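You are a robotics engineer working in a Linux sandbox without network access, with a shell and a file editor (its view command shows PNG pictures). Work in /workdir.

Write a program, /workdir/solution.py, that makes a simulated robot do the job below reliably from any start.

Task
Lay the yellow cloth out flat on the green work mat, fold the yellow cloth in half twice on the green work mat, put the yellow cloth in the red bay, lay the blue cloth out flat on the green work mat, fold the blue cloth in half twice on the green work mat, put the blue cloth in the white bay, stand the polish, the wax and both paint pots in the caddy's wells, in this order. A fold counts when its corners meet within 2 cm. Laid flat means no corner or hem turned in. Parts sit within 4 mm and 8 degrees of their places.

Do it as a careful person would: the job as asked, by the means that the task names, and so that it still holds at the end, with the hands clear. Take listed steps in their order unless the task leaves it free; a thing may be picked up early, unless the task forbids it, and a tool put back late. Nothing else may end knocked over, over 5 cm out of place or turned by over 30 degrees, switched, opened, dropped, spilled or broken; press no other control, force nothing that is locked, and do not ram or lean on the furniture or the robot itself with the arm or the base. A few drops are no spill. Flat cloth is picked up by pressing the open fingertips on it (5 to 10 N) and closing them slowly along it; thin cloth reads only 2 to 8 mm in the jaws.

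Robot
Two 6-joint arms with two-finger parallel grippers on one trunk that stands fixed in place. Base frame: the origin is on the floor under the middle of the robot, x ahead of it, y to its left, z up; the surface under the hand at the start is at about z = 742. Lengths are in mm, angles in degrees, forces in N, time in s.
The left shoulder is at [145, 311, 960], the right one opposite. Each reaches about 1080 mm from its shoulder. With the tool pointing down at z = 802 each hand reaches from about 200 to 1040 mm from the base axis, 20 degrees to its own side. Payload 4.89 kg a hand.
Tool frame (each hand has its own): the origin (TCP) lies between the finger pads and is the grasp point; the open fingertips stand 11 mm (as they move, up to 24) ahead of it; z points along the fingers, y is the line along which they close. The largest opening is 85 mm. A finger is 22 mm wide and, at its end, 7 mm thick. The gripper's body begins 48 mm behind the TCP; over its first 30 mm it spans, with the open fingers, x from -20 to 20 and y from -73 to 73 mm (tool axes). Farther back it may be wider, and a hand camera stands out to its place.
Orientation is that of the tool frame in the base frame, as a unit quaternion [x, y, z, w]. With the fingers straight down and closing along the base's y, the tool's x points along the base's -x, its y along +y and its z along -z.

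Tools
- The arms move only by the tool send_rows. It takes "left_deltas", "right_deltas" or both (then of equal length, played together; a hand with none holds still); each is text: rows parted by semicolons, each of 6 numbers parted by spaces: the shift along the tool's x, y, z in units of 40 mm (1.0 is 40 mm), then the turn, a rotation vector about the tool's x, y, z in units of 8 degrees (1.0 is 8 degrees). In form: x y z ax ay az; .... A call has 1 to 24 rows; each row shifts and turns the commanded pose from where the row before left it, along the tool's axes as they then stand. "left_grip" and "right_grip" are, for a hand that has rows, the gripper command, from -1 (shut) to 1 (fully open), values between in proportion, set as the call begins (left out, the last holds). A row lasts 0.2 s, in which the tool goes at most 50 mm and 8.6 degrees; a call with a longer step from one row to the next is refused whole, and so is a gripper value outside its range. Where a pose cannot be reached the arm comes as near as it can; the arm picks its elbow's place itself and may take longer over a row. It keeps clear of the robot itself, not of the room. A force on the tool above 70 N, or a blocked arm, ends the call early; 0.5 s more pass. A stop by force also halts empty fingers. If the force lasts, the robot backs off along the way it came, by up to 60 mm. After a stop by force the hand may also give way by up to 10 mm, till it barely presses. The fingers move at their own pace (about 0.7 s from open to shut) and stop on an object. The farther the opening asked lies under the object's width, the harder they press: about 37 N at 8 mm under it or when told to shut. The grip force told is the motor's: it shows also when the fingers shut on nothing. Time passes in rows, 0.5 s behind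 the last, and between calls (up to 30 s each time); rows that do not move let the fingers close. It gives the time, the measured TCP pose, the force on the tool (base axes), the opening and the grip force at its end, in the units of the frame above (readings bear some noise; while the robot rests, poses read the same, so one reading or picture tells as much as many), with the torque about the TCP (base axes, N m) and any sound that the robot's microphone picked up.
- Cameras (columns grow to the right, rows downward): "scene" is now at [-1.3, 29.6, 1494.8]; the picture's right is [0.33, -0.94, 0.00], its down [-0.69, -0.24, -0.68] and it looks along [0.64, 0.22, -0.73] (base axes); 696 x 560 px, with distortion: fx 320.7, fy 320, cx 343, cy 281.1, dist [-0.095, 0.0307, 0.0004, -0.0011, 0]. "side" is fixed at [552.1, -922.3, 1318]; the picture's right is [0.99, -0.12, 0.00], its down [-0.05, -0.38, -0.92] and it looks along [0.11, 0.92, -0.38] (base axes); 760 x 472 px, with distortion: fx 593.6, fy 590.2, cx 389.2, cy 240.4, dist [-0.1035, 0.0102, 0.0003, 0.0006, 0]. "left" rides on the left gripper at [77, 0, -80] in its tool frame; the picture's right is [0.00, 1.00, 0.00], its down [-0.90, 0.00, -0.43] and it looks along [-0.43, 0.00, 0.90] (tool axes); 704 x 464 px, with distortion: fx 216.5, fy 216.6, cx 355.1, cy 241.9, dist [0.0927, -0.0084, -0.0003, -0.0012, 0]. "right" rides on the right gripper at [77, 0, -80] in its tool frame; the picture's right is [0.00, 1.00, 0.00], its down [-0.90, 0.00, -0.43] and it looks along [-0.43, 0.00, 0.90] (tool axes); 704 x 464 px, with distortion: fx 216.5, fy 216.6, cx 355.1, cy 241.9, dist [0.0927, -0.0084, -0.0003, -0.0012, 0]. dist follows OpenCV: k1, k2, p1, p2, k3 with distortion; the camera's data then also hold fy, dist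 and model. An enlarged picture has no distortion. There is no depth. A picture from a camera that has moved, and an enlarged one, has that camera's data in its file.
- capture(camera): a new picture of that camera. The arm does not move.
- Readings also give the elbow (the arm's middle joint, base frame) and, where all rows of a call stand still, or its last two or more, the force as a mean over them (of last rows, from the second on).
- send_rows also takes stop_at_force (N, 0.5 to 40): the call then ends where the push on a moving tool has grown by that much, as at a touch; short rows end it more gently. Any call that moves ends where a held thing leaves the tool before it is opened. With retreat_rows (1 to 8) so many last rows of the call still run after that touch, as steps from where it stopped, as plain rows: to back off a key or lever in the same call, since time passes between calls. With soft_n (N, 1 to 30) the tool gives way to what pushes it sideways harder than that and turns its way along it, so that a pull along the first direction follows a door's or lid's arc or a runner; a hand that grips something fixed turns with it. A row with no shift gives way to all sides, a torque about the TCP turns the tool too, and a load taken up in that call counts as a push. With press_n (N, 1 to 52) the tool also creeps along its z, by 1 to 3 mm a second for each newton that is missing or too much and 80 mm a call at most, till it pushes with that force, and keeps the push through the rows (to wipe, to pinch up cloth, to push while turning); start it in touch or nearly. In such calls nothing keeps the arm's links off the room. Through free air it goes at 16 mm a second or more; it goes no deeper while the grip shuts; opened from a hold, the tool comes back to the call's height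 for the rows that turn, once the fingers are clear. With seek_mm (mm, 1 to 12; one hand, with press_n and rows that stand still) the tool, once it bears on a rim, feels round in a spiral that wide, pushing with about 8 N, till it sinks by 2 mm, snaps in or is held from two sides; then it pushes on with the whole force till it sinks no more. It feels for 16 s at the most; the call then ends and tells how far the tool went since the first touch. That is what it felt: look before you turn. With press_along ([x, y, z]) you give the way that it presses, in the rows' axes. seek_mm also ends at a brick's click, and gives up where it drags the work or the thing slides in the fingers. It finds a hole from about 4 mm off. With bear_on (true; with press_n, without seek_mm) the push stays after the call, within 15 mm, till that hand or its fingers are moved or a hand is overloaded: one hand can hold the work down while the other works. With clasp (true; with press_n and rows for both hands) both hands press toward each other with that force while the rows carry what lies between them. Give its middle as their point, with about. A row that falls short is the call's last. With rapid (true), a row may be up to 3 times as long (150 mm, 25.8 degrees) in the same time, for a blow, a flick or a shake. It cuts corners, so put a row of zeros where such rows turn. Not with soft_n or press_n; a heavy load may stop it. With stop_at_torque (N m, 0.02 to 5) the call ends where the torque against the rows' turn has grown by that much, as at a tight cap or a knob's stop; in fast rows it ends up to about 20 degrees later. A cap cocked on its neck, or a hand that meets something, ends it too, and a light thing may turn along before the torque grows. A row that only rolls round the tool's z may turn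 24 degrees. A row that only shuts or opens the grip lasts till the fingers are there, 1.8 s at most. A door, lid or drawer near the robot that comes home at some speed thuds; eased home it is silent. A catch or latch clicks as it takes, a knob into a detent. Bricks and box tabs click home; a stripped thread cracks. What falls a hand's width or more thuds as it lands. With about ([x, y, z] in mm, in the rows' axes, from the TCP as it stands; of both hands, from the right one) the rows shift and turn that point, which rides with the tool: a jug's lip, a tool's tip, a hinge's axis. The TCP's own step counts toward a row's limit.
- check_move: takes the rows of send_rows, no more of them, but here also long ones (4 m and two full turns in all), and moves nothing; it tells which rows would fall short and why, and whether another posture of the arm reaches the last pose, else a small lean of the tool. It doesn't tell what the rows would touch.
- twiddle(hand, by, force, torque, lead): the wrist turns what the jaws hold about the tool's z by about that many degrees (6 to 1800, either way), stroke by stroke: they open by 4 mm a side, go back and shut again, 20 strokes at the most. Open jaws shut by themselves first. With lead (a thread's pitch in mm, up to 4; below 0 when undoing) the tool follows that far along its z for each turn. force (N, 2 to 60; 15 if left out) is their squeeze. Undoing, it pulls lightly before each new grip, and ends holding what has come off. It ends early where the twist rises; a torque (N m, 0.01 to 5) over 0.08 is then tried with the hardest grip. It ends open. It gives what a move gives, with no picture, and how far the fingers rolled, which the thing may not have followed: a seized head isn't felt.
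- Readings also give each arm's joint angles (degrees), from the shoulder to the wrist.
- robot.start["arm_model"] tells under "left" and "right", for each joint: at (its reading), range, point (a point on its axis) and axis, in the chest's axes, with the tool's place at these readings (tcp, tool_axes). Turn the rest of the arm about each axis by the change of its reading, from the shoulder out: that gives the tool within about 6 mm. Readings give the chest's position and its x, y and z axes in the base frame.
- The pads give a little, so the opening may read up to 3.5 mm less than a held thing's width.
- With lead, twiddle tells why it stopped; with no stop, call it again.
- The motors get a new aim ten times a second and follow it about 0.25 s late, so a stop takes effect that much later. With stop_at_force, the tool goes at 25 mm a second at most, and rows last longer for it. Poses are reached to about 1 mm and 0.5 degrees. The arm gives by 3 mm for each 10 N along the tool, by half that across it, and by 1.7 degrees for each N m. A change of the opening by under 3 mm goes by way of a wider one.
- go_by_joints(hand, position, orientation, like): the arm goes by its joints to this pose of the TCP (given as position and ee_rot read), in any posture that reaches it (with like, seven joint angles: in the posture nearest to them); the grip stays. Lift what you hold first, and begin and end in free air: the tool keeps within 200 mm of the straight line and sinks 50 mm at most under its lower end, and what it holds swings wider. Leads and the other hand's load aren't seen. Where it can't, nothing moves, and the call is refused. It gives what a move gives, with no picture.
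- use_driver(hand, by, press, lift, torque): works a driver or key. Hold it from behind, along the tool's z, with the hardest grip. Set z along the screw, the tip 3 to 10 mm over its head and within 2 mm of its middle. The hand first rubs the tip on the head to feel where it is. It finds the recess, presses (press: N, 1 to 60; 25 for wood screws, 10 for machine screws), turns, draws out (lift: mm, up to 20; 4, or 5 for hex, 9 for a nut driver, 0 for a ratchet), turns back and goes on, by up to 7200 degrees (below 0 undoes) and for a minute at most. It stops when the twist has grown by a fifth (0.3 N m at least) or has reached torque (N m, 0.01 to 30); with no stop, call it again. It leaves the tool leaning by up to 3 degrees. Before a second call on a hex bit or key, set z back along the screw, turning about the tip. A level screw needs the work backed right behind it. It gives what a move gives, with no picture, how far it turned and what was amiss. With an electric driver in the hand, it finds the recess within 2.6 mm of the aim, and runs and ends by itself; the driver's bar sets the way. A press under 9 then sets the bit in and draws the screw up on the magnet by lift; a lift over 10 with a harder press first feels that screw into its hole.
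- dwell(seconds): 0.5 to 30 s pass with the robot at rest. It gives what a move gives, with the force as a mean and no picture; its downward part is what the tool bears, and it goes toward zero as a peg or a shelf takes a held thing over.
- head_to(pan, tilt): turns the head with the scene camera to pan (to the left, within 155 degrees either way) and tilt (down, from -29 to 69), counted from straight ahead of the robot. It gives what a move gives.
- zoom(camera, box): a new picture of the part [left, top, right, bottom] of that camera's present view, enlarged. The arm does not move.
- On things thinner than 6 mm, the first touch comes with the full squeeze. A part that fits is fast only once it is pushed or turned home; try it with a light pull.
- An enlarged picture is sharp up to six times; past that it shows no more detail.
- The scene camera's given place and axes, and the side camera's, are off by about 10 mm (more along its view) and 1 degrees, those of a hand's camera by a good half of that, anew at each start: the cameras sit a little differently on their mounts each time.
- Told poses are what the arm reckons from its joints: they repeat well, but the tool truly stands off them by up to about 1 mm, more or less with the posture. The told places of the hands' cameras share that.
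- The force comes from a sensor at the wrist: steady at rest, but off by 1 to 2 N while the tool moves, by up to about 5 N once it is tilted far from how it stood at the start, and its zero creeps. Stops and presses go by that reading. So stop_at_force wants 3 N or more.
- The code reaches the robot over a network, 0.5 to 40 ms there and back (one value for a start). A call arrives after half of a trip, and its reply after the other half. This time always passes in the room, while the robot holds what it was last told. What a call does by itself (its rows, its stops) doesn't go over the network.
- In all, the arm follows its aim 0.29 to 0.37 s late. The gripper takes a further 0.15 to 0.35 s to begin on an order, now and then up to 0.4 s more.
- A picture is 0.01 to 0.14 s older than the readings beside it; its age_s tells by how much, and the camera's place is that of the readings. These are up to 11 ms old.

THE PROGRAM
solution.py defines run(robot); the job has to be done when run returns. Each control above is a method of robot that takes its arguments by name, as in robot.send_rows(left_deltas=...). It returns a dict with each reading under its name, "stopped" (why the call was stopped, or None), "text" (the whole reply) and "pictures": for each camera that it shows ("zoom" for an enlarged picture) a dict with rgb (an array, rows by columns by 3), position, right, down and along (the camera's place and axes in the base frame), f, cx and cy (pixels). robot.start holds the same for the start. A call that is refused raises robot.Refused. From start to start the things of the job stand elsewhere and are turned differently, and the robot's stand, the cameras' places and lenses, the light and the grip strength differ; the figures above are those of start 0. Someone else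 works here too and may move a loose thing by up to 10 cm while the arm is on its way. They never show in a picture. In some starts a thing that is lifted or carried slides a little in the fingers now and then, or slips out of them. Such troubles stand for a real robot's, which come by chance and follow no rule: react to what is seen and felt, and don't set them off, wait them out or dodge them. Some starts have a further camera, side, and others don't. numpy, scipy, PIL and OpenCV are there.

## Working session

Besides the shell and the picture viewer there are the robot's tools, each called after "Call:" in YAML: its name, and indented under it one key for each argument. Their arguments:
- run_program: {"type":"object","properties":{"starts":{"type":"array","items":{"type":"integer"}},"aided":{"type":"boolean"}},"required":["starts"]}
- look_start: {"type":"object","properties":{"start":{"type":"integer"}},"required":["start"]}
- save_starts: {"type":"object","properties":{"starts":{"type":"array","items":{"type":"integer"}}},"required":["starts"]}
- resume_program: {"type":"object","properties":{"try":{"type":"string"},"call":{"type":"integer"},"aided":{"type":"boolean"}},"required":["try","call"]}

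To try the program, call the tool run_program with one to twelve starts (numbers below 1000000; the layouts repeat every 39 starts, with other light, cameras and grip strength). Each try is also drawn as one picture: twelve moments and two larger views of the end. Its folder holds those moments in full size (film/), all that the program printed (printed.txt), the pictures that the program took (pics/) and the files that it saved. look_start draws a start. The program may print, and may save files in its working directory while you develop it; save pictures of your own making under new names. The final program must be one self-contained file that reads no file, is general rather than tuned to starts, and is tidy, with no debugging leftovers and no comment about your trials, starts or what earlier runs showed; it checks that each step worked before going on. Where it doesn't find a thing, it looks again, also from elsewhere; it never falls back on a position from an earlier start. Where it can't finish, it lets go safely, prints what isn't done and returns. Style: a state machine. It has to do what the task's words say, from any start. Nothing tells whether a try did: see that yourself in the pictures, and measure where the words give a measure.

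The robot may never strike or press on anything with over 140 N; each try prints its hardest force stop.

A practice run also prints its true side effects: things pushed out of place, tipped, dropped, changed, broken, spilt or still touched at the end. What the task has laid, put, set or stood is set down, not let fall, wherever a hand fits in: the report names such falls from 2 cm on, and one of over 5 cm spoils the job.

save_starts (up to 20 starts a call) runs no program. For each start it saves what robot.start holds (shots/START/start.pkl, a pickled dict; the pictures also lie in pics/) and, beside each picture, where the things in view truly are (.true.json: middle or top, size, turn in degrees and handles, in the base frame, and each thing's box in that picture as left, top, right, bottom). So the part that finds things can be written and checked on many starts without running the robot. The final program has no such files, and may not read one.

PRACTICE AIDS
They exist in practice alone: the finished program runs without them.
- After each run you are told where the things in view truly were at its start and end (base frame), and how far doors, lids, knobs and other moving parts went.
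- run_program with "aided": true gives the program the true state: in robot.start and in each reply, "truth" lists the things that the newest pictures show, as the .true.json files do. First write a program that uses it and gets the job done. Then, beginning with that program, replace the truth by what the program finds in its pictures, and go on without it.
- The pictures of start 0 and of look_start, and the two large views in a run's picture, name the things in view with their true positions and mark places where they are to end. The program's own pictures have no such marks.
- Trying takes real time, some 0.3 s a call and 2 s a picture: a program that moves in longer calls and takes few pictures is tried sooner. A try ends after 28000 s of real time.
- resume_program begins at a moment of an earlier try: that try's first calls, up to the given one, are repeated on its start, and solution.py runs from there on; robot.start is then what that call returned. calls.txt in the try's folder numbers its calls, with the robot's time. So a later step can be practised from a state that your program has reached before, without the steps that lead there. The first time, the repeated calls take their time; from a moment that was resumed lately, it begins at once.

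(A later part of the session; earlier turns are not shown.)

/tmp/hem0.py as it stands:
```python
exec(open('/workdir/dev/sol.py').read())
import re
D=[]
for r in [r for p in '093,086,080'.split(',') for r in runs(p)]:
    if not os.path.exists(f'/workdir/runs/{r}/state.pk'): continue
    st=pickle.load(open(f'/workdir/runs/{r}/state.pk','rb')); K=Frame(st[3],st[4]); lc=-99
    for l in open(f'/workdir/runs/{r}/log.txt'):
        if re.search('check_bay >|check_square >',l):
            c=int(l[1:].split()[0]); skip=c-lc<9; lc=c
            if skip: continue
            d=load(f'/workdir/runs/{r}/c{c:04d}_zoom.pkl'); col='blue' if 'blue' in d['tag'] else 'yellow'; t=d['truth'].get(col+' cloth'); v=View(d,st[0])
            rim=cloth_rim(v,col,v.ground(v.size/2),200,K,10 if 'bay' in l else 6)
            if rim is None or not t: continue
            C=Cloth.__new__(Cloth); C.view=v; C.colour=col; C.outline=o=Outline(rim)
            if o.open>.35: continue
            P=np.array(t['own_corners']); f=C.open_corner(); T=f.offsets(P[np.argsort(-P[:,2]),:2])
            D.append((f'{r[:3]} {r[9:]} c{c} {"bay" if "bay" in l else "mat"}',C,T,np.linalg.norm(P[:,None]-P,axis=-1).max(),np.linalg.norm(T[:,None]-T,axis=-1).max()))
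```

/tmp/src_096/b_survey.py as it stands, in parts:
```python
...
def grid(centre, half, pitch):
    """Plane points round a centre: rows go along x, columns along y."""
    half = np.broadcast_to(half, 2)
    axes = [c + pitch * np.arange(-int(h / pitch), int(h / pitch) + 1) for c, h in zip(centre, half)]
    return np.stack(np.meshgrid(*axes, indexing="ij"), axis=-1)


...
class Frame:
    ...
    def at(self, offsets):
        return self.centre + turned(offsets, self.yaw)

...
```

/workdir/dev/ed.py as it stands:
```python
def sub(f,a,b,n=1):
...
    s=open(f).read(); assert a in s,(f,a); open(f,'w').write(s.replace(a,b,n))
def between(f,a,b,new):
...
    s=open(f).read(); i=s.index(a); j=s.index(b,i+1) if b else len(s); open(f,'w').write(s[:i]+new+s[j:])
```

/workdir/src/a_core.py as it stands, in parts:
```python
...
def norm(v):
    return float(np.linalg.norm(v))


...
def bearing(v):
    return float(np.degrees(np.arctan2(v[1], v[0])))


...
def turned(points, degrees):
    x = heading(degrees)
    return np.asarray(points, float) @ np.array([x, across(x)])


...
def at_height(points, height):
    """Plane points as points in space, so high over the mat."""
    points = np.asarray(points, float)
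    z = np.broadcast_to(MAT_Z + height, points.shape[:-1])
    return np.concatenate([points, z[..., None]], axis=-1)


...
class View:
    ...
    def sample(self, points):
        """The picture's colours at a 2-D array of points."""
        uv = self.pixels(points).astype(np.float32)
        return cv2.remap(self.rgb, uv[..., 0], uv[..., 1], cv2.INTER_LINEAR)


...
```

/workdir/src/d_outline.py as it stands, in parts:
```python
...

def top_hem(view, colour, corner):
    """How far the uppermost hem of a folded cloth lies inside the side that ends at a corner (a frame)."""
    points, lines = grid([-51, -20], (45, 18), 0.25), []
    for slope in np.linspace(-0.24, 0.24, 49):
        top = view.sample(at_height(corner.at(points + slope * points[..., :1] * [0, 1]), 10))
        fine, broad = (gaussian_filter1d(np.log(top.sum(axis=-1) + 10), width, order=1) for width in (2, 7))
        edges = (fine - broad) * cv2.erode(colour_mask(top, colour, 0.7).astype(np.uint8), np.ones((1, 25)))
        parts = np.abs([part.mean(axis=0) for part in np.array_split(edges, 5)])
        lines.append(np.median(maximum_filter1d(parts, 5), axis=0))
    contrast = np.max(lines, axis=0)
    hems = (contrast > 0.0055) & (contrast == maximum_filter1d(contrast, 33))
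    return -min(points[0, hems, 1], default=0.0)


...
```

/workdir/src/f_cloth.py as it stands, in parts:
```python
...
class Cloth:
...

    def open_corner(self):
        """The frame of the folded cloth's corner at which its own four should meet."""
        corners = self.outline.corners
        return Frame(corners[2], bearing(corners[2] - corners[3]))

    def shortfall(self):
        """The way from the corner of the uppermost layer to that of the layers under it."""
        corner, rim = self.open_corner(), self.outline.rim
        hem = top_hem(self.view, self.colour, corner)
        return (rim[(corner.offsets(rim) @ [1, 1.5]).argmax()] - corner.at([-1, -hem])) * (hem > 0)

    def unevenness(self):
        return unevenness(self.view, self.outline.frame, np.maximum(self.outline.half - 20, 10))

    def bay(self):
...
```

```bash
cd /workdir; cp -r src /tmp/src_100; cat dev/ed.py; cat /tmp/cp.py; cat /tmp/hem.py; cat dev/dbg.py
```

```text
def sub(f,a,b,n=1):
    f='/workdir/src/'+f.replace('.py','')+'.py' if not f.startswith('/') else f
    s=open(f).read(); assert a in s,(f,a); open(f,'w').write(s.replace(a,b,n))
def between(f,a,b,new):
    f='/workdir/src/'+f.replace('.py','')+'.py' if not f.startswith('/') else f
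    s=open(f).read(); i=s.index(a); j=s.index(b,i+1) if b else len(s); open(f,'w').write(s[:i]+new+s[j:])
exec(open('/workdir/dev/mock.py').read())
r=sys.argv[1]; col=sys.argv[2]
mount,mc,my,cc,cy,pl=pickle.load(open(f'/workdir/runs/{r}/state.pk','rb'))
A,B=world(mc); B.caddy=Frame(cc,cy); B.supplies=[Supply(k,y) for k,y in WELLS]
for s,p in zip(B.supplies,pl): s.place=p
ims=[]
for c in sys.argv[3:]:
    d=load(f'/workdir/runs/{r}/c{int(c):04d}_zoom.pkl'); v=View(d,mount); T=np.array(d['truth'][col+' cloth']['own_corners'])[:,:2]; cen=T.mean(0)
    C=Cloth(B,col); C.outline=Outline(cloth_rim(v,col,cen,300,B.caddy))
    print(c,'true',B.mat.offsets(T).round().tolist())
    for x in C.outline.vertices: print('  ',B.mat.offsets(x.place).round(),round(x.angle),round(x.corner,2),B.room_at(x.place+27*x.inward))
    ch=C.choose_pair(); print('  ',ch and ([B.mat.offsets(p[:2]).round() for p in ch[0].values()],ch[1]))
    im,o=draw_outline(v,col,cen,230,d['truth']); ims.append(im)
cv2.imwrite('/tmp/m.png',montage(ims,5,.9))
exec(open('/tmp/hem0.py').read())
for n,C,T,s,s2 in D:
    r=top_hem(C.view,C.colour,C.open_corner()); w=C.shortfall()
    if 'bay' in n and (r>8 or s>17): print(n,round(s),round(s2),np.sort(T[:,1]).round().astype(int).tolist(),r,round(norm(w)),C.outline.sides.round(),C.outline.gaps.round(),round(100*C.unevenness(),1))

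import pickle, time
np.set_printoptions(suppress=True, precision=1, linewidth=200)
class Spy:
    """dev wrapper: counts calls, keeps truth, saves pictures"""
    def __init__(s, robot):
        SPY.append(s); s._r=robot; s.start=robot.start; s.Refused=robot.Refused; s.calls=0; s.truth={}; s.last=dict(robot.start); s.pots=[]
        s._note(robot.start,'start')
        if 'left_position' not in s.start:
            s.start=dict(s.dwell(seconds=0.5))
    def _note(s,rep,name):
        s.last.update(rep)
        T=rep.get('truth') or []
        for t in T: s.truth[t['name']]=t
        if T: s.pots=[t for t in T if t['name']=='paint pot'] or s.pots
        for c,p in (rep.get('pictures') or {}).items():
            d=dict(p); d['rgb']=cv2.imencode('.png',np.ascontiguousarray(p['rgb'][...,::-1]))[1]
            d['truth']=dict(s.truth); d['pots']=s.pots; d['tag']=getattr(s,'tag','') if 'tag' in s.__dict__ else ''
            d['readings']={k:v for k,v in s.last.items() if k.startswith(('left_','right_','time'))}
            pickle.dump(d,open(f'c{s.calls:04d}_{c}.pkl','wb'))
    def __getattr__(s,n):
        f=getattr(s._r,n)
        def g(**kw):
            rep=f(**kw); s.calls+=1; s._note(rep,n)
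            if n=='send_rows':
                o={k:v for k,v in kw.items() if 'deltas' not in k}
                for h in HANDS:
                    if h+'_deltas' in kw:
                        r=np.array([x.split() for x in kw[h+'_deltas'].split(';')],float)
                        print(s.calls,rep['time_s'],h[0],len(r),r[:,:3].sum(0)*40,o,'->',np.array(rep[h+'_position'])-[0,0,766],'F',rep[h+'_wrist_force'],'m',rep.get(h+'_mean force',[0,0,'-'])[2],'w',rep[h+'_width'],(rep['stopped'] or '')[:60],file=TRACE,flush=True)
                x=[l for l in rep['text'].split('\n') if l and not l.startswith(('left_','right_','chest','head','time','stops so')) and 'joints allow' not in l and 'as was asked' not in l]
                if x: DBG('      TEXT',x)
            return rep
        return g
    def st(s,h,tag=''):
        L=s.last; print(tag,'c',s.calls,'t',L['time_s'],h[0],L[h+'_position'],'F',L[h+'_wrist_force'],'w',L[h+'_width'])
    def cl(s,n='yellow cloth',tag=''):
        t=s.truth[n]; print('   ',tag,'c',s.calls,np.array(t['own_corners']).astype(int).tolist(),t['lies_open'],t['top_z']); return np.array(t['own_corners'])
LOG=open('log.txt','w')
SPY=[]; TRACE=open('trace.txt','w')
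def DBG(*a):
    s=SPY[0] if SPY else None
    print(f'[{s.calls} {s.last["time_s"]:.0f}s]' if s else '',*a,file=LOG,flush=True)
def TIPS(S,tag,hand='left',box=(280,205,430,345)):
    S.tag='t '+tag; S.zoom(camera=hand,box=list(box)); S.tag=''
def OC(S,col='yellow'):
    return np.array(S.truth[col+' cloth']['own_corners'])-[0,0,742]
def pairs(c):
    D=np.linalg.norm(c[:,None]-c,axis=-1); return np.array([D[0,1],D[1,2],D[2,3],D[3,0],D[0,2],D[1,3]]).round().astype(int)
def TRUE(C,tag):
    S=SPY[0]; TIPS(S,tag); TIPS(S,tag,'right')
    if C.colour+' cloth' in S.truth: c=OC(S,C.colour); DBG('  ',tag,[C.arms.width(h) for h in HANDS],pairs(c),'z',c[:,2])
def NOTE(J,last,nxt):
    S=SPY[0]; B=J.bench; n=last.__name__
    pickle.dump((B.eye.mount,B.mat.centre,B.mat.yaw,B.caddy.centre,B.caddy.yaw,[s.place for s in B.supplies]),open('state.pk' if J.cloths else 'state2.pk','wb')) if B.caddy else 0
    if nxt and J.cloths and J.cloth.outline and (n in('inspect','check_square') or last==nxt and n=='check_bay'):
        o=J.cloth.outline; t=S.truth.get(J.cloth.colour+' cloth')
        c=OC(S,J.cloth.colour) if t else None; big=o.open>.85 or n!='inspect'
        DBG(J.cloth.colour[0].upper(),n,'>',nxt.__name__,f'{o.open:.2f}',*((o.sides.round(),o.gaps.round(),f'u{100*J.cloth.unevenness():.1f}') if big else ()),'T',*((t['lies_open'],'' if not big else np.linalg.norm(c[:,None,:2]-o.corners,axis=-1).min(0).round() if n=='inspect' else pairs(c).max()) if t else ()))
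    t=S.truth.get('polishing caddy')
    if t:
        c=np.array(t['centre'][:2])
        if not CAD or norm(CAD[-1]-c)>2: CAD.append(c); len(CAD)>1 and DBG('   CADDY moved',c-CAD[-2],'in',n,'believed',B.caddy.centre-c)
    if n=='stow': DBG('stow',[s.stowed for s in B.supplies])
    return S.last['time_s']>TMAX or STOP(J,n,nxt and nxt.__name__)
CAD=[]
def STRIP(J,k):
    S=SPY[0]; C=J.cloth; K=J.bench.caddy; t=C.colour+' cloth' in S.truth
    DBG('   strip',K.offsets(k).ravel().round(),np.linalg.norm(np.diff(k,axis=0),axis=1).round(),C.outline.gaps[1:].round(),*(('T',np.sort(pairs(OC(S,C.colour)))[:2],np.c_[K.offsets(OC(S,C.colour)[:,:2]),OC(S,C.colour)[:,2]].round().ravel()) if t else ()))
TMAX=1100; STOP=lambda J,a,b:False
def IMB(C,G,k):
    A=C.arms; m={h:(tool_frame(A.pose(h))[1].T@A.readings[h+'_moment'])[0] for h in G}
    C.imb={h:round(100*(m[h]-C.imb[h])) for h in G} if k else m
SLOW=False

PA=[5,26]
def REL(C):
    if C.colour+' cloth' not in SPY[0].truth: return ()
    c=OC(SPY[0],C.colour); return (c-[*c[0,:2],0]).round().astype(int)
```

```bash
cd /workdir; cat src/e_bench.py; grep -n "def grid" -A8 src/a_core.py; grep -n "class Frame" -A16 src/*.py | cut -d- -f3-
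```

```text
# ---------------------------------------------------------------- the bench and its supplies

class Supply:
    def __init__(self, kind, well_y):
        self.kind, self.well_y = kind, well_y
        self.place = None
        self.stowed = False


class Bench:
    """Knows where the mat, the caddy and the supplies are, and handles the supplies."""

    def __init__(self, arms):
        self.arms = arms
        self.eye = Eye(arms)
        self.mat = self.caddy = None
        self.supplies = [Supply(kind, y) for kind, y in WELLS]

    def vantage(self, xy, height, yaw=0.0):
        p = self.arms.leaned(LEFT, pose(xy, height, yaw))
        if p is None:
            raise Setback("no place to look from")
        return p

    def aside(self):
        """Where the right hand waits, out of the left one's way and sight."""
        return pose([430, self.mat.centre[1] - 420], 200, 50)

    def room_at(self, place):
        """Whether fingers can work there: on the table, clear of the caddy's walls and of the supplies."""
        offsets = self.caddy.offsets(place)
        in_bay = min(np.abs(offsets - bay).max() for bay in BAYS.values()) < BAY_HALF - 35
        return (self.mat.offsets(place)[0] > 15 - MAT_HALF[0]
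                and (in_bay or (np.abs(offsets) - CADDY_HALF).max() > 35)
                and all(norm(s.place - place) > s.kind.radius + 55 for s in self.loose()))

    def free_depth(self):
        """How far behind its middle the mat is free of supplies."""
        return min((self.mat.offsets(s.place)[0] - s.kind.radius for s in self.loose()), default=260.0)

    def overviews(self):
        views = []
        for offset, height, yaw in (((30, 120), 320, 0), ((20, 90), 320, 75), ((120, 140), 220, 0),
                                    ((20, 40), 320, -75), ((0, -130), 200, -90)):
            self.arms.travel({LEFT: self.vantage(self.mat.at(offset), height, yaw), RIGHT: RIGHT_REST}, 85)
            views.append(self.eye.whole())
        return views

    def survey(self):
        """Finds the mat, calibrates the camera on it, and finds the caddy and the supplies."""
        robot = self.arms.robot
        self.mat = find_mat(View(robot.capture(camera="scene")["pictures"]["scene"]))
        for pan in (15, 40, -15):
            if self.mat is None:
                self.arms.travel({RIGHT: RIGHT_REST})
                robot.head_to(pan=pan, tilt=50)
                self.mat = find_mat(View(robot.capture(camera="scene")["pictures"]["scene"]))
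        if self.mat is None:
            raise Setback("the mat is not to be seen")
        views = self.overviews()
        self.eye.mount, self.mat, agreement = calibrate(views, self.mat)
        if agreement < 0.7:
            raise Setback("the pictures of the mat disagree")
        self.eye.gains = np.median([view.gains for view in views], axis=0)
        self.arms.wall_y = self.mat.centre[1] + WALL_OFFSET
        views = [view.mounted(self.eye.mount) for view in views]
        self.locate_caddy(views[::-1], Frame(self.mat.at(CADDY_OFFSET), self.mat.yaw))
        self.locate_supplies(views)

    def locate_caddy(self, views, near):
        for view in views:
            caddy = find_caddy(view, near)
            if caddy is not None:
                self.caddy = caddy
                return
        raise Setback("the caddy is not to be seen")

    def check_caddy(self):
        """Finds the caddy anew, in case it has been moved."""
        def views():
            for offset, height in (((50, 50), 130), ((-20, 90), 220), ((60, 120), 280)):
                self.arms.travel({LEFT: self.vantage(self.caddy.at(offset), height), RIGHT: self.aside()}, 85)
                yield self.eye.whole()

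        self.locate_caddy(views(), self.caddy)

    def loose(self):
        """The supplies that are known to stand outside the caddy."""
        return [s for s in self.supplies if not s.stowed and s.place is not None]

    def locate_supplies(self, views):
        taken = [(self.caddy.at([0, y]), 35) for _, y in WELLS]
        for supply in self.supplies:
            if not supply.stowed:
                supply.place = find_supply(views, supply.kind, self.mat.at([90, 150]), (310, 300), 1.5, taken)
                if supply.place is not None:
                    taken.append((supply.place, supply.kind.radius))

    def level(self, xy):
        """The height of the surface there: the caddy's floor, the mat or the table."""
        if (np.abs(self.caddy.offsets(xy)) < CADDY_HALF).all():
            return CADDY_FLOOR
        return 0.0 if (np.abs(self.mat.offsets(xy)) < MAT_HALF).all() else -2.0

    def sight(self, kind, near, yaw, half=25):
        """Looks closely for such a thing standing near a place."""
        foot = self.level(near)
        top = foot + kind.height
        self.arms.travel({LEFT: self.vantage(near, top + 80, yaw)}, 85)
        view = self.eye.enlarged(near, half + kind.lid + 12, top)
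        lifted = kind._replace(height=top, band_height=kind.band_height + foot)
        return find_supply([view], lifted, near, half, 0.7)

    def grips(self, supply, goal=None):
        """The pose to take a supply with most room for the fingers, and the same at the goal."""
        others = [s for s in self.loose() if s is not supply]
        choices = []
        for yaw in range(-120, 91, 15):
            ends = [pose(xy, self.level(xy) + supply.kind.grip + lift, yaw)
                    for lift in (0, 55) for xy in (supply.place, supply.place if goal is None else goal)]
            ends = self.arms.pitched(LEFT, ends, 24)
            if ends is None:
                continue
            jaws = supply.place + np.outer([-1, 1], heading(yaw + 90)) * (supply.kind.radius + 28)
            gaps = [gap_to_segment(s.place, *jaws) - s.kind.radius for s in others]
            gaps.extend((np.abs(self.caddy.offsets(jaws)) - CADDY_HALF).max(axis=1))
            choices.append((min(gaps + [35]) - 0.6 * abs(ends[0][4]) - 0.02 * abs(yaw), ends[:2]))
        return max(choices, key=lambda choice: choice[0])[1] if choices else None

    def take(self, supply, goal=None):
        """Grips a supply where a last look finds it; returns the poses that grips() gives."""
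        kind = supply.kind
        ends = self.grips(supply, goal)
        if ends is None:
            raise Setback(f"the {kind.name} is out of reach")
        supply.place = self.sight(kind, supply.place, ends[0][3])
        if supply.place is None:
            raise Setback(f"the {kind.name} is no longer where it was")
        grip = np.r_[supply.place, ends[0][2:]]
        self.arms.move(LEFT, raised(grip, kind.height - kind.grip + 10), opening=2 * kind.radius + 22)
        if self.arms.feel(LEFT, grip, 5, 5):
            raise Setback(f"the fingers met something beside the {kind.name}")
        self.arms.stay([LEFT], 2, opening=2 * kind.radius - 10)
        if not self.holds(kind):
            raise Setback(f"the fingers missed the {kind.name}")
        return grip, ends[1]

    def holds(self, kind):
        return abs(self.arms.width(LEFT) + 1 - 2 * kind.radius) < 4

    def carry_height(self, supply, start, goal):
        """How high a supply's foot must be to pass over what stands along a straight way."""
        tops = [s.kind.height for s in self.loose() if s is not supply
                and gap_to_segment(s.place, start, goal) < s.kind.radius + supply.kind.radius + 24]
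        way = np.linspace(start, goal, 30)
        if (np.abs(self.caddy.offsets(way)) < CADDY_HALF + supply.kind.radius + 15).all(axis=1).any():
            tops.append(CADDY_TOP + 14)
        return max(tops, default=0) + 8

    def let_go(self, kind):
        self.arms.stay([LEFT], 2, opening=2 * kind.radius + 14)
        self.arms.move(LEFT, raised(self.arms.pose(LEFT), kind.height - kind.grip + 12), step=20)

    def put_down(self):
        """Stands a supply that is still in the fingers on a free part of the mat."""
        kind = next((kind for kind, _ in WELLS if self.holds(kind)), None)
        if kind is None or self.arms.readings["left_grip_force"] < 3:
            return
        held = self.arms.aims[LEFT]
        spot = max(self.mat.at(grid([-40, 40], 80, 80).reshape(-1, 2)),
                   key=lambda p: min([norm(s.place - p) for s in self.loose()] + [100]) - 0.01 * norm(p - held[:2]))
        goal = pose(spot, kind.grip - 12, *held[3:])
        self.arms.travel({LEFT: raised(goal, CLEAR)})
        self.arms.move(LEFT, raised(goal, 30), step=20)
        self.arms.feel(LEFT, goal, 2, 4)
        self.let_go(kind)
        for supply in self.supplies:
            supply.place = None

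    def needed_depth(self):
        """How far behind its middle the cloths need the mat."""
        return max(198.0, 717 - self.mat.centre[0])

    def in_the_way(self):
        return [s for s in self.loose() if self.mat.offsets(s.place)[0] - s.kind.radius < self.needed_depth()]

    def set_down(self, supply, offsets):
        """Stands a supply at the first of these places on the mat that is free and in reach."""
        spot = next((p for p in self.mat.at(offsets)
                     if all(norm(s.place - p) > 72 for s in self.loose() if s is not supply)
                     and self.arms.pitched(LEFT, [pose(p, 80)], 16) and self.grips(supply, p)), None)
        if spot is None:
            raise Setback(f"no room for the {supply.kind.name}")
        grip, goal = self.take(supply, spot)
        lift = self.carry_height(supply, supply.place, spot)
        supply.place = None
        self.arms.follow([{LEFT: raised(grip, lift), "step": 20}, {LEFT: raised(goal, lift)},
                          {LEFT: raised(goal, 5), "step": 20}], step=30)
        self.arms.feel(LEFT, raised(goal, -1), 2, 4)
        at = self.arms.pose(LEFT)
        self.let_go(supply.kind)
        supply.place = self.sight(supply.kind, spot, goal[3])
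        if supply.place is None:
            raise Setback(f"the {supply.kind.name} does not stand where it was put")
        aside = turned(supply.place - at[:2], -goal[3])
        DBG('  e', aside, goal[3:5])
        if norm(aside) < 4:
            self.eye.mount[0] -= 0.4 * aside[1]

    def park(self, supply):
        """Stands a supply behind the part of the mat that the cloths need."""
        def cost(offset):
            spot = self.mat.at(offset)
            return 2 * self.carry_height(supply, supply.place, spot) + 0.1 * norm(spot - supply.place) - offset[0]

        depths = [x for x in (275, 255, 240, 225) if x - supply.kind.radius > self.needed_depth() + 4]
        self.set_down(supply, sorted(itertools.product(depths, range(-130, 191, 80)), key=cost))

    def stow(self, supply):
        """Stands a supply in its well."""
        arms, kind, yaw = self.arms, supply.kind, self.caddy.yaw + 90
        lane = 75 if arms.reaches(LEFT, pose(self.caddy.at([90, supply.well_y]), 50, yaw)) else -75
        gate = self.caddy.at([lane, CADDY_HALF[1] + 70])
        upright = self.grips(supply)
        if upright is None or upright[0][4]:
            self.set_down(supply, self.mat.offsets(gate) + [[0, 0], [0, 80], [-lane, 0], [-lane, 80]])
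        well = self.caddy.at([0, supply.well_y])
        arms.travel({LEFT: self.vantage(well, CADDY_TOP + 80, yaw)}, 85)
        well = find_well(self.eye.enlarged(well, 45, CADDY_TOP), kind, well, 12)
        if well is None:
            raise Setback(f"the well for the {kind.name} is not to be seen")
        self.caddy.centre += well - self.caddy.at([0, supply.well_y])
        grip = self.take(supply)[0]
        ahead = (grip - arms.pose(LEFT))[:2] @ heading(grip[3])
        low = kind.grip + self.carry_height(supply, grip[:2], gate)
        high = max(low, kind.grip + CADDY_TOP + 20)
        supply.place = None
        arms.follow([{LEFT: pose(grip, low, grip[3]), "step": 20}, {LEFT: pose(gate, low, grip[3])},
                     {LEFT: pose(gate, low, yaw)}, {LEFT: pose(gate, high, yaw)},
                     {LEFT: pose(self.caddy.at([lane, supply.well_y]), high, yaw)},
                     {LEFT: pose(well, high, yaw)}], step=35)
        self.insert(kind, pose(well - ahead * heading(yaw), kind.grip + CADDY_FLOOR, yaw))
        self.let_go(kind)
        seen = self.sight(kind, well, yaw, 6)
        DBG('  seen', None if seen is None else seen - well)
        if seen is None or norm(seen - well) > 4:
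            raise Setback(f"the {kind.name} does not stand in its well")
        supply.stowed = True

    def insert(self, kind, seated):
        """Lowers the held supply into a well, trying places round about while it meets the rim."""
        tries = [(1.8 * (i + j % 2 / 2), 1.5 * j) for i in range(-4, 5) for j in range(-1, 2)]
        for offset in sorted(tries, key=lambda o: np.hypot(o[0], 1.5 * o[1])):
            goal = shifted(seated, turned(offset, seated[3]))
            self.arms.move(LEFT, raised(goal, CADDY_TOP + 3), step=10)
            self.arms.feel(LEFT, goal, 2.5, 5)
            DBG('  ins', self.arms.pose(LEFT) - seated, self.arms.force(LEFT))
            if self.arms.pose(LEFT)[2] < seated[2] + 9:
                return
            self.arms.move(LEFT, raised(self.arms.pose(LEFT), 4), step=10, rest=0)
        raise Setback(f"the {kind.name} does not go into its well")
src/b_survey.py:45:class Frame:
    """The place and turn of something that lies on the table."""

    def __init__(self, centre, yaw=0.0):
        self.centre, self.yaw = np.array(centre, float), float(yaw)

    def at(self, offsets):
        return self.centre + turned(offsets, self.yaw)

    def offsets(self, points):
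        return turned(np.asarray(points, float) - self.centre, -self.yaw)


def find_mat(view):
    """The mat's rough place, from a picture of the whole table."""
    pitch = 5.0
    points = grid([700, 100], [650, 900], pitch)
```

```bash
cd /workdir; cat /tmp/hem0.py; cat > /tmp/e1.py <<'E'
exec(open('/workdir/dev/ed.py').read())
sub('d_outline','''def top_hem(view, colour, corner):
    """How far the uppermost hem of a folded cloth lies inside the side that ends at a corner (a frame)."""
    points, lines = grid([-51, -20], (45, 18), 0.25), []
    for slope in np.linspace(-0.24, 0.24, 49):
        top = view.sample(at_height(corner.at(points + slope * points[..., :1] * [0, 1]), 10))''','''def top_hem(view, colour, corner, axes):
    """How far inside a corner the uppermost hem of a folded cloth ends; the axes run along it and outward."""
    points, lines = grid([-51, -20], (45, 18), 0.25), []
    for slope in np.linspace(-0.24, 0.24, 49):
        top = view.sample(at_height(corner + (points + slope * points[..., :1] * [0, 1]) @ axes, 10))''')
between('f_cloth','    def open_corner(self):','    def unevenness','''    def shortfall(self):
        """The way from the uppermost of the folded cloth's four corners to the outermost."""
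        corner, rim = self.outline.corners[2], self.outline.rim
        axes = turned(np.eye(2), bearing(corner - self.outline.corners[3]))
        hems = np.array([top_hem(self.view, self.colour, corner, order) for order in (axes[::-1], axes)])
        offsets = (rim - corner) @ axes.T
        return (offsets[(offsets @ [1, 1.5]).argmax()] + hems) * (hems > 0)

''')
E
python3 /tmp/e1.py; cat > /tmp/hem.py <<'E'
exec(open('/tmp/hem0.py').read())
for n,C,T,s,s2 in D:
    w=C.shortfall()
    print(n,round(s),round(s2),'x',np.sort(T[:,0]).round().astype(int).tolist(),'y',np.sort(T[:,1]).round().astype(int).tolist(),w.round().astype(int),round(norm(w)),C.outline.sides.round().astype(int),C.outline.gaps.round().astype(int),round(100*C.unevenness(),1))
E
time python3 /tmp/hem.py | sort -k5 -n | cut -c1-170
```

```text
exec(open('/workdir/dev/sol.py').read())
import re
D=[]
for r in [r for p in '093,086,080'.split(',') for r in runs(p)]:
    if not os.path.exists(f'/workdir/runs/{r}/state.pk'): continue
    st=pickle.load(open(f'/workdir/runs/{r}/state.pk','rb')); K=Frame(st[3],st[4]); lc=-99
    for l in open(f'/workdir/runs/{r}/log.txt'):
        if re.search('check_bay >|check_square >',l):
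            c=int(l[1:].split()[0]); skip=c-lc<9; lc=c
            if skip: continue
            d=load(f'/workdir/runs/{r}/c{c:04d}_zoom.pkl'); col='blue' if 'blue' in d['tag'] else 'yellow'; t=d['truth'].get(col+' cloth'); v=View(d,st[0])
            rim=cloth_rim(v,col,v.ground(v.size/2),200,K,10 if 'bay' in l else 6)
            if rim is None or not t: continue
            C=Cloth.__new__(Cloth); C.view=v; C.colour=col; C.outline=o=Outline(rim)
            if o.open>.35: continue
            P=np.array(t['own_corners']); f=C.open_corner(); T=f.offsets(P[np.argsort(-P[:,2]),:2])
            D.append((f'{r[:3]} {r[9:]} c{c} {"bay" if "bay" in l else "mat"}',C,T,np.linalg.norm(P[:,None]-P,axis=-1).max(),np.linalg.norm(T[:,None]-T,axis=-1).max()))Traceback (most recent call last):
  File "/tmp/hem.py", line 1, in <module>
    exec(open('/tmp/hem0.py').read())
    ~~~~^^^^^^^^^^^^^^^^^^^^^^^^^^^^^
  File "<string>", line 16, in <module>
AttributeError: 'Cloth' object has no attribute 'open_corner'. Did you mean: 'worst_corner'?

real	0m0.801s
user	0m0.878s
sys	0m0.114s
```

```bash
cd /workdir; sed -i 's/f=C.open_corner()/f=Frame(o.corners[2],bearing(o.corners[2]-o.corners[3]))/' /tmp/hem0.py; time python3 /tmp/hem.py | sort -k5 -n | cut -c1-170
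```

```text
093 1038 c200 mat 4 4 x [-4, -3, -3, -2] y [-2, -2, -1, 1] [-1  3] 3 [133 129 132 127] [1 3 3 4] 2.5
080 11 c397 bay 6 6 x [-3, -1, 1, 3] y [-4, -4, -3, -1] [0 1] 1 [127 129 129 127] [0 3 4 6] 3.0
086 76 c292 mat 6 4 x [-4, -3, -2, 0] y [-2, -2, -2, 0] [0 1] 1 [135 120 128 128] [3 1 4 1] 3.0
093 1038 c222 bay 6 6 x [-2, -1, 0, 0] y [-5, -1, 0, 1] [0 0] 0 [118 122 126 133] [9 1 3 2] 4.0
086 67 c334 bay 7 6 x [-4, -3, 1, 1] y [-4, -2, -2, 0] [-1  2] 2 [124 129 122 125] [0 2 4 0] 3.0
086 76 c187 bay 7 6 x [-3, -3, -2, 1] y [-3, -2, -1, 2] [0 7] 7 [126 124 129 129] [1 2 4 3] 3.3
080 11 c264 bay 8 8 x [-3, -3, -2, 0] y [-8, -8, -7, -1] [0 1] 1 [123 126 127 125] [4 2 5 1] 2.9
086 51 c290 bay 8 6 x [-3, -2, 0, 1] y [-2, -1, 0, 3] [0 0] 0 [123 127 128 128] [0 3 3 4] 3.2
086 76 c171 mat 8 8 x [-3, -2, -2, -2] y [-7, -4, -2, 1] [-1  3] 3 [133 130 130 129] [2 2 3 5] 3.0
093 1014 c391 mat 8 7 x [-6, -5, -5, -3] y [-7, -6, -3, 0] [-3  2] 4 [127 132 131 130] [2 2 5 7] 3.3
086 39 c309 bay 9 4 x [-5, -4, -3, -1] y [-2, 0, 0, 0] [0 3] 3 [129 121 128 128] [3 2 4 3] 3.3
086 65 c178 mat 9 8 x [1, 1, 1, 3] y [-10, -3, -2, -2] [1 8] 8 [132 128 127 126] [3 3 3 2] 3.5
086 67 c318 mat 9 7 x [-4, -3, -1, 0] y [-7, -6, -1, 0] [-1  8] 8 [131 129 127 127] [1 3 4 1] 3.1
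093 1014 c177 bay 9 9 x [-7, -2, 1, 1] y [-2, -1, 1, 1] [0 0] 0 [120 128 128 129] [2 4 1 4] 3.9
086 51 c277 mat 10 7 x [-6, -1, -1, -1] y [-3, -3, -2, 3] [2 1] 2 [133 129 126 128] [2 2 2 2] 3.0
086 55 c228 bay 10 10 x [-4, -2, 2, 4] y [-5, -3, 0, 1] [-1  2] 2 [130 121 124 129] [6 1 3 1] 3.3
093 1014 c415 bay 10 8 x [-5, -3, 2, 2] y [-5, -4, -2, 1] [2 2] 3 [119 132 125 107] [8 4 1 3] 4.4
080 35 c186 bay 11 7 x [-7, -4, -1, 0] y [-3, -3, -2, -1] [0 0] 0 [123 127 132 127] [0 3 0 7] 3.0
086 51 c170 bay 11 6 x [-3, -2, -1, 2] y [-4, -3, -2, 1] [2 2] 3 [128 127 129 129] [3 2 2 3] 3.3
080 9 c478 bay 12 11 x [-8, -4, 1, 2] y [-11, -5, -5, -1] [-2  1] 2 [126 132 121 121] [10  3  7  0] 4.1
086 39 c296 mat 12 8 x [-12, -10, -8, -8] y [-7, -4, -1, 1] [-4 13] 14 [134 124 135 129] [ 1  3  5 10] 3.2
086 67 c217 mat 12 10 x [-8, -7, -4, -2] y [-8, -5, -5, 0] [-4 15] 15 [131 131 132 126] [2 4 5 1] 3.0
093 1034 c420 mat 12 10 x [-4, -4, -3, -1] y [-9, -9, -6, 1] [-2  8] 8 [132 132 130 129] [2 4 4 4] 3.1
080 11 c248 mat 13 12 x [-3, -2, -1, -1] y [-13, -13, -5, -1] [0 1] 1 [135 131 128 129] [1 4 3 5] 2.9
086 42 c159 mat 13 13 x [-3, -3, -2, -2] y [-13, -9, -6, 0] [-1 10] 10 [137 132 128 126] [2 6 3 2] 3.1
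086 51 c155 mat 13 8 x [-7, -6, -4, 0] y [-5, -4, -4, 1] [1 2] 2 [136 129 131 128] [2 5 2 4] 3.2
093 1008 c361 mat 13 11 x [-1, -1, 0, 0] y [-10, -5, -2, 1] [ 0 11] 11 [134 128 128 126] [2 3 3 1] 2.6
093 1013 c337 mat 13 13 x [-7, -6, -5, -2] y [-14, -8, -2, -2] [ 4 12] 13 [136 130 133 127] [1 5 5 5] 3.7
093 1018 c388 mat 13 11 x [-6, -6, -5, -5] y [-13, -8, -3, -2] [-2  9] 9 [137 130 130 125] [3 6 6 1] 3.6
093 1038 c353 mat 13 10 x [-2, -1, 1, 5] y [-9, -4, -3, -1] [ 4 12] 13 [135 129 124 128] [2 4 1 3] 3.0
086 55 c213 mat 14 14 x [-5, -1, 0, 3] y [-10, -5, -2, 0] [0 1] 1 [135 127 124 130] [2 2 4 3] 3.0
093 1008 c245 bay 14 7 x [-3, -1, 0, 0] y [-5, 0, 0, 2] [4 2] 5 [117 127 127 121] [3 2 3 2] 3.6
093 1034 c443 bay 14 12 x [-6, -5, -1, -1] y [-9, -3, -2, 3] [0 8] 8 [121 124 125 132] [4 2 3 3] 3.8
086 73 c256 bay 15 5 x [-7, -6, -5, -4] y [-4, -1, 0, 1] [0 0] 0 [123 124 130 128] [3 1 2 3] 2.9
093 1008 c221 mat 15 4 x [-7, -6, -5, -3] y [-4, -3, 0, 0] [0 1] 1 [131 130 130 127] [1 2 4 2] 2.6
093 1034 c291 mat 15 15 x [-15, -5, -3, 0] y [-10, -4, -2, -1] [3 8] 8 [134 129 132 126] [2 4 3 4] 3.5
080 11 c381 mat 16 16 x [-4, -1, 2, 3] y [-17, -15, -4, -1] [0 1] 1 [132 132 124 136] [4 4 4 5] 3.7
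093 1004 c170 mat 16 15 x [-8, -6, -4, -2] y [-18, -15, -11, -4] [ 1 12] 12 [133 137 133 123] [2 4 3 5] 3.9
093 1012 c191 mat 16 16 x [-9, -3, -1, 1] y [-14, -8, -6, 0] [ 3 -1] 3 [136 136 128 129] [2 3 5 3] 3.2
093 1012 c215 bay 16 16 x [-7, -2, 1, 3] y [-11, -7, -6, 1] [0 2] 2 [120 136 124 128] [3 1 7 1] 3.5
093 1018 c278 bay 16 8 x [-6, -3, 0, 1] y [-5, -1, 0, 1] [0 2] 2 [116 126 127 127] [2 3 1 3] 3.6
093 1023 c323 mat 16 16 x [-6, -4, -4, -3] y [-18, -13, -11, -2] [-2 11] 11 [135 136 127 127] [3 3 5 0] 3.2
093 1026 c408 bay 16 16 x [-14, -9, -2, 1] y [-6, -2, 1, 2] [0 2] 2 [113 129 132 124] [4 5 3 2] 4.7
080 4 c365 mat 17 10 x [-5, -4, -3, -2] y [-12, -8, -8, -2] [-1  0] 1 [132 132 127 131] [2 2 5 3] 2.9
080 4 c380 bay 17 8 x [-4, -4, -3, -1] y [-6, -1, 0, 1] [0 2] 2 [125 128 127 130] [2 1 4 3] 3.1
086 43 c154 mat 17 16 x [-15, -4, -2, 1] y [-5, -5, -3, -2] [0 2] 2 [132 129 129 126] [2 2 4 2] 3.1
080 35 c171 mat 18 17 x [-10, -6, -2, -2] y [-20, -14, -6, -5] [0 6] 6 [132 134 133 129] [ 1  3  4 10] 3.0
086 42 c279 mat 18 18 x [-8, -5, -5, -2] y [-19, -12, -10, -1] [-4 12] 13 [133 136 130 125] [1 4 6 5] 3.6
093 1013 c205 mat 18 14 x [-10, -10, -6, -4] y [-14, -9, -2, -1] [-2 16] 16 [130 130 136 125] [1 1 4 3] 3.4
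093 1023 c348 bay 18 17 x [-2, -1, -1, 2] y [-18, -18, -8, -1] [ 0 15] 15 [106 137 125 120] [4 4 2 1] 7.1
080 27 c474 bay 19 18 x [-9, -5, -5, -2] y [-19, -16, -13, -2] [ 0 17] 17 [128 138 127 115] [2 4 7 0] 3.1
080 35 c340 bay 19 19 x [-8, -7, -3, -2] y [-22, -21, -17, -4] [-2 18] 18 [124 137 132 118] [1 3 4 4] 3.8
086 65 c334 mat 19 16 x [-9, 0, 0, 2] y [-13, -10, -2, 0] [ 2 18] 19 [131 126 127 125] [2 5 3 5] 3.6
086 48 c170 mat 20 20 x [-18, -6, -2, 2] y [-12, -7, -7, -5] [-1  5] 5 [131 134 126 125] [3 4 7 0] 3.4
093 1034 c313 bay 20 20 x [-10, -3, -2, 3] y [-17, -3, 1, 1] [-1 17] 17 [118 129 129 122] [0 1 4 2] 4.4
080 27 c318 mat 21 21 x [-10, -9, -4, -3] y [-22, -11, -11, -2] [-7  8] 11 [132 138 128 125] [3 5 8 2] 3.0
080 33 c202 bay 21 21 x [-20, -6, -3, 1] y [-14, -11, -9, -8] [0 0] 0 [123 134 131 126] [ 3  3 14  1] 3.0
080 35 c324 mat 21 21 x [-9, -9, -1, -1] y [-22, -15, -12, -3] [-1  2] 2 [132 136 135 126] [ 1  3  5 10] 3.4
093 1026 c386 mat 21 21 x [-24, -13, -5, -3] y [-11, -8, -7, -3] [ 0 -2] 2 [132 133 136 126] [2 3 6 3] 2.8
093 1038 c376 bay 21 19 x [-8, -7, 0, 3] y [-16, -5, -3, 0] [ 2 16] 16 [122 129 131 129] [1 4 2 6] 3.4
080 33 c187 mat 22 22 x [-17, -16, -5, 4] y [-26, -17, -12, -9] [-3  3] 4 [131 136 130 131] [ 1  5 11  2] 2.8
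086 65 c193 bay 22 22 x [-5, -2, 1, 1] y [-23, -2, -1, -1] [ 0 19] 19 [121 138 126 126] [2 2 4 1] 3.8
086 73 c241 mat 22 12 x [-17, -10, -10, -6] y [-10, -5, -4, 0] [1 2] 2 [132 126 136 131] [2 2 2 7] 2.5
093 1013 c360 bay 22 22 x [-3, -2, -2, -1] y [-22, -4, -1, 0] [ 0 22] 22 [118 132 130 119] [0 3 4 3] 4.1
080 27 c170 mat 23 23 x [-7, -2, -2, 0] y [-22, -17, -13, 1] [ 0 13] 13 [131 136 124 123] [2 4 2 1] 3.5
080 27 c459 mat 23 23 x [-11, -10, -9, -5] y [-25, -20, -7, -2] [-4 16] 17 [131 136 129 119] [1 3 7 2] 3.0
086 42 c175 bay 23 23 x [-9, -7, -6, -1] y [-18, -5, 0, 3] [ 0 19] 19 [125 135 132 123] [5 4 8 1] 3.5
093 1004 c193 bay 23 23 x [-8, -6, -2, -1] y [-25, -12, -12, -2] [ 0 22] 22 [122 138 130 129] [6 6 4 6] 4.0
080 9 c303 mat 24 23 x [-14, -13, -11, -6] y [-23, -17, -12, 1] [-5 12] 13 [131 141 137 121] [ 1  2 11  6] 3.3
086 43 c169 bay 24 22 x [-14, -9, 0, 1] y [-22, -7, -6, -6] [ 5 12] 13 [128  86 123 129] [1 3 4 3] 25.0
093 1018 c254 mat 24 20 x [-18, -6, -3, -2] y [-15, -6, -3, -1] [4 1] 4 [131 129 131 129] [1 3 2 3] 3.2
093 1013 c230 bay 25 24 x [-8, -7, -5, -3] y [-23, -8, -3, 0] [ 0 22] 22 [113 127 136 124] [0 8 6 5] 4.0
080 37 c176 mat 26 26 x [-15, -11, -8, -1] y [-29, -22, -22, -3] [12  8] 15 [130 142 130 130] [ 2  5 14  1] 11.7
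086 65 c350 bay 26 19 x [-17, -4, -2, 0] y [-25, -15, -15, -7] [ 7 37] 38 [124 119 116 128] [7 2 2 0] 12.4
093 1023 c460 mat 26 24 x [-27, -17, -9, -7] y [-26, -16, -15, -4] [-14  14] 20 [135 140 137 126] [ 2  4 15  1] 3.5
080 27 c186 bay 27 23 x [-9, -6, -4, -2] y [-27, -24, -21, -5] [-2 22] 22 [122 147 126 119] [1 7 6 2] 4.5
086 42 c293 bay 27 27 x [-11, -9, -9, -1] y [-25, -10, -2, 0] [ 0 26] 26 [121 139 133 122] [ 0  4 10  1] 3.7
093 1002 c467 mat 27 27 x [-32, -9, -7, -6] y [-20, -16, -5, -2] [-5 22] 22 [137 125 130 128] [4 4 7 2] 4.6
093 1014 c153 mat 27 26 x [-13, -3, -3, -3] y [-24, -2, -1, 0] [-1  3] 3 [133 129 128 132] [2 3 3 6] 2.6
080 4 c208 mat 28 28 x [-16, -13, -7, -5] y [-29, -18, -15, -2] [-4 15] 16 [132 141 135 124] [1 3 7 8] 3.3
080 9 c463 mat 28 28 x [-24, -5, -2, 1] y [-23, -15, -14, -2] [-4 11] 12 [135 138 121 123] [11  7  7  0] 3.2
093 1004 c369 mat 29 29 x [-21, -14, -4, -3] y [-25, -11, 0, 2] [16  4] 17 [130 126 125 127] [4 3 1 6] 15.8
093 1018 c412 bay 29 29 x [-12, -12, -11, -5] y [-28, -5, -2, 0] [-5 24] 24 [120 133 137 125] [ 4  4 11  4] 6.2
086 76 c305 bay 30 29 x [-7, -1, 0, 2] y [-30, -2, -1, 0] [ 0 27] 27 [131 137 118 132] [3 4 5 1] 4.5
093 1008 c385 bay 30 30 x [-13, -12, -11, -1] y [-28, -2, -1, 0] [ 0 28] 28 [118 137 137 125] [ 3  4 14  0] 3.4
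080 4 c488 mat 31 31 x [-28, -17, -12, -6] y [-23, -20, -11, -2] [-1  0] 1 [135 140 138 115] [ 2  5 23  1] 3.9
080 37 c275 mat 33 33 x [-9, -5, -4, 0] y [-31, -16, -12, 2] [-2 14] 15 [127 141 131 126] [ 2  1  4 14] 4.2
086 48 c192 bay 34 34 x [-8, -5, 7, 9] y [-33, -4, -3, -3] [ 6 35] 35 [130 143 120 132] [ 6 10  2  2] 7.8
086 59 c188 mat 40 40 x [-41, -13, -6, -1] y [-1, -1, 1, 2] [7 1] 8 [135 125 151 129] [ 4  3  3 10] 8.8
080 14 c218 mat 44 43 x [-32, -10, -4, -2] y [-33, -26, -14, -1] [ 2 11] 11 [131 139 133 126] [2 3 2 9] 3.2
086 67 c241 bay 47 46 x [-25, -24, -23, -3] y [-45, -8, -7, -4] [0 0] 0 [126 153 149 124] [ 2  7 23  2] 9.5
real	1m53.969s
user	1m53.629s
sys	0m0.835s
```

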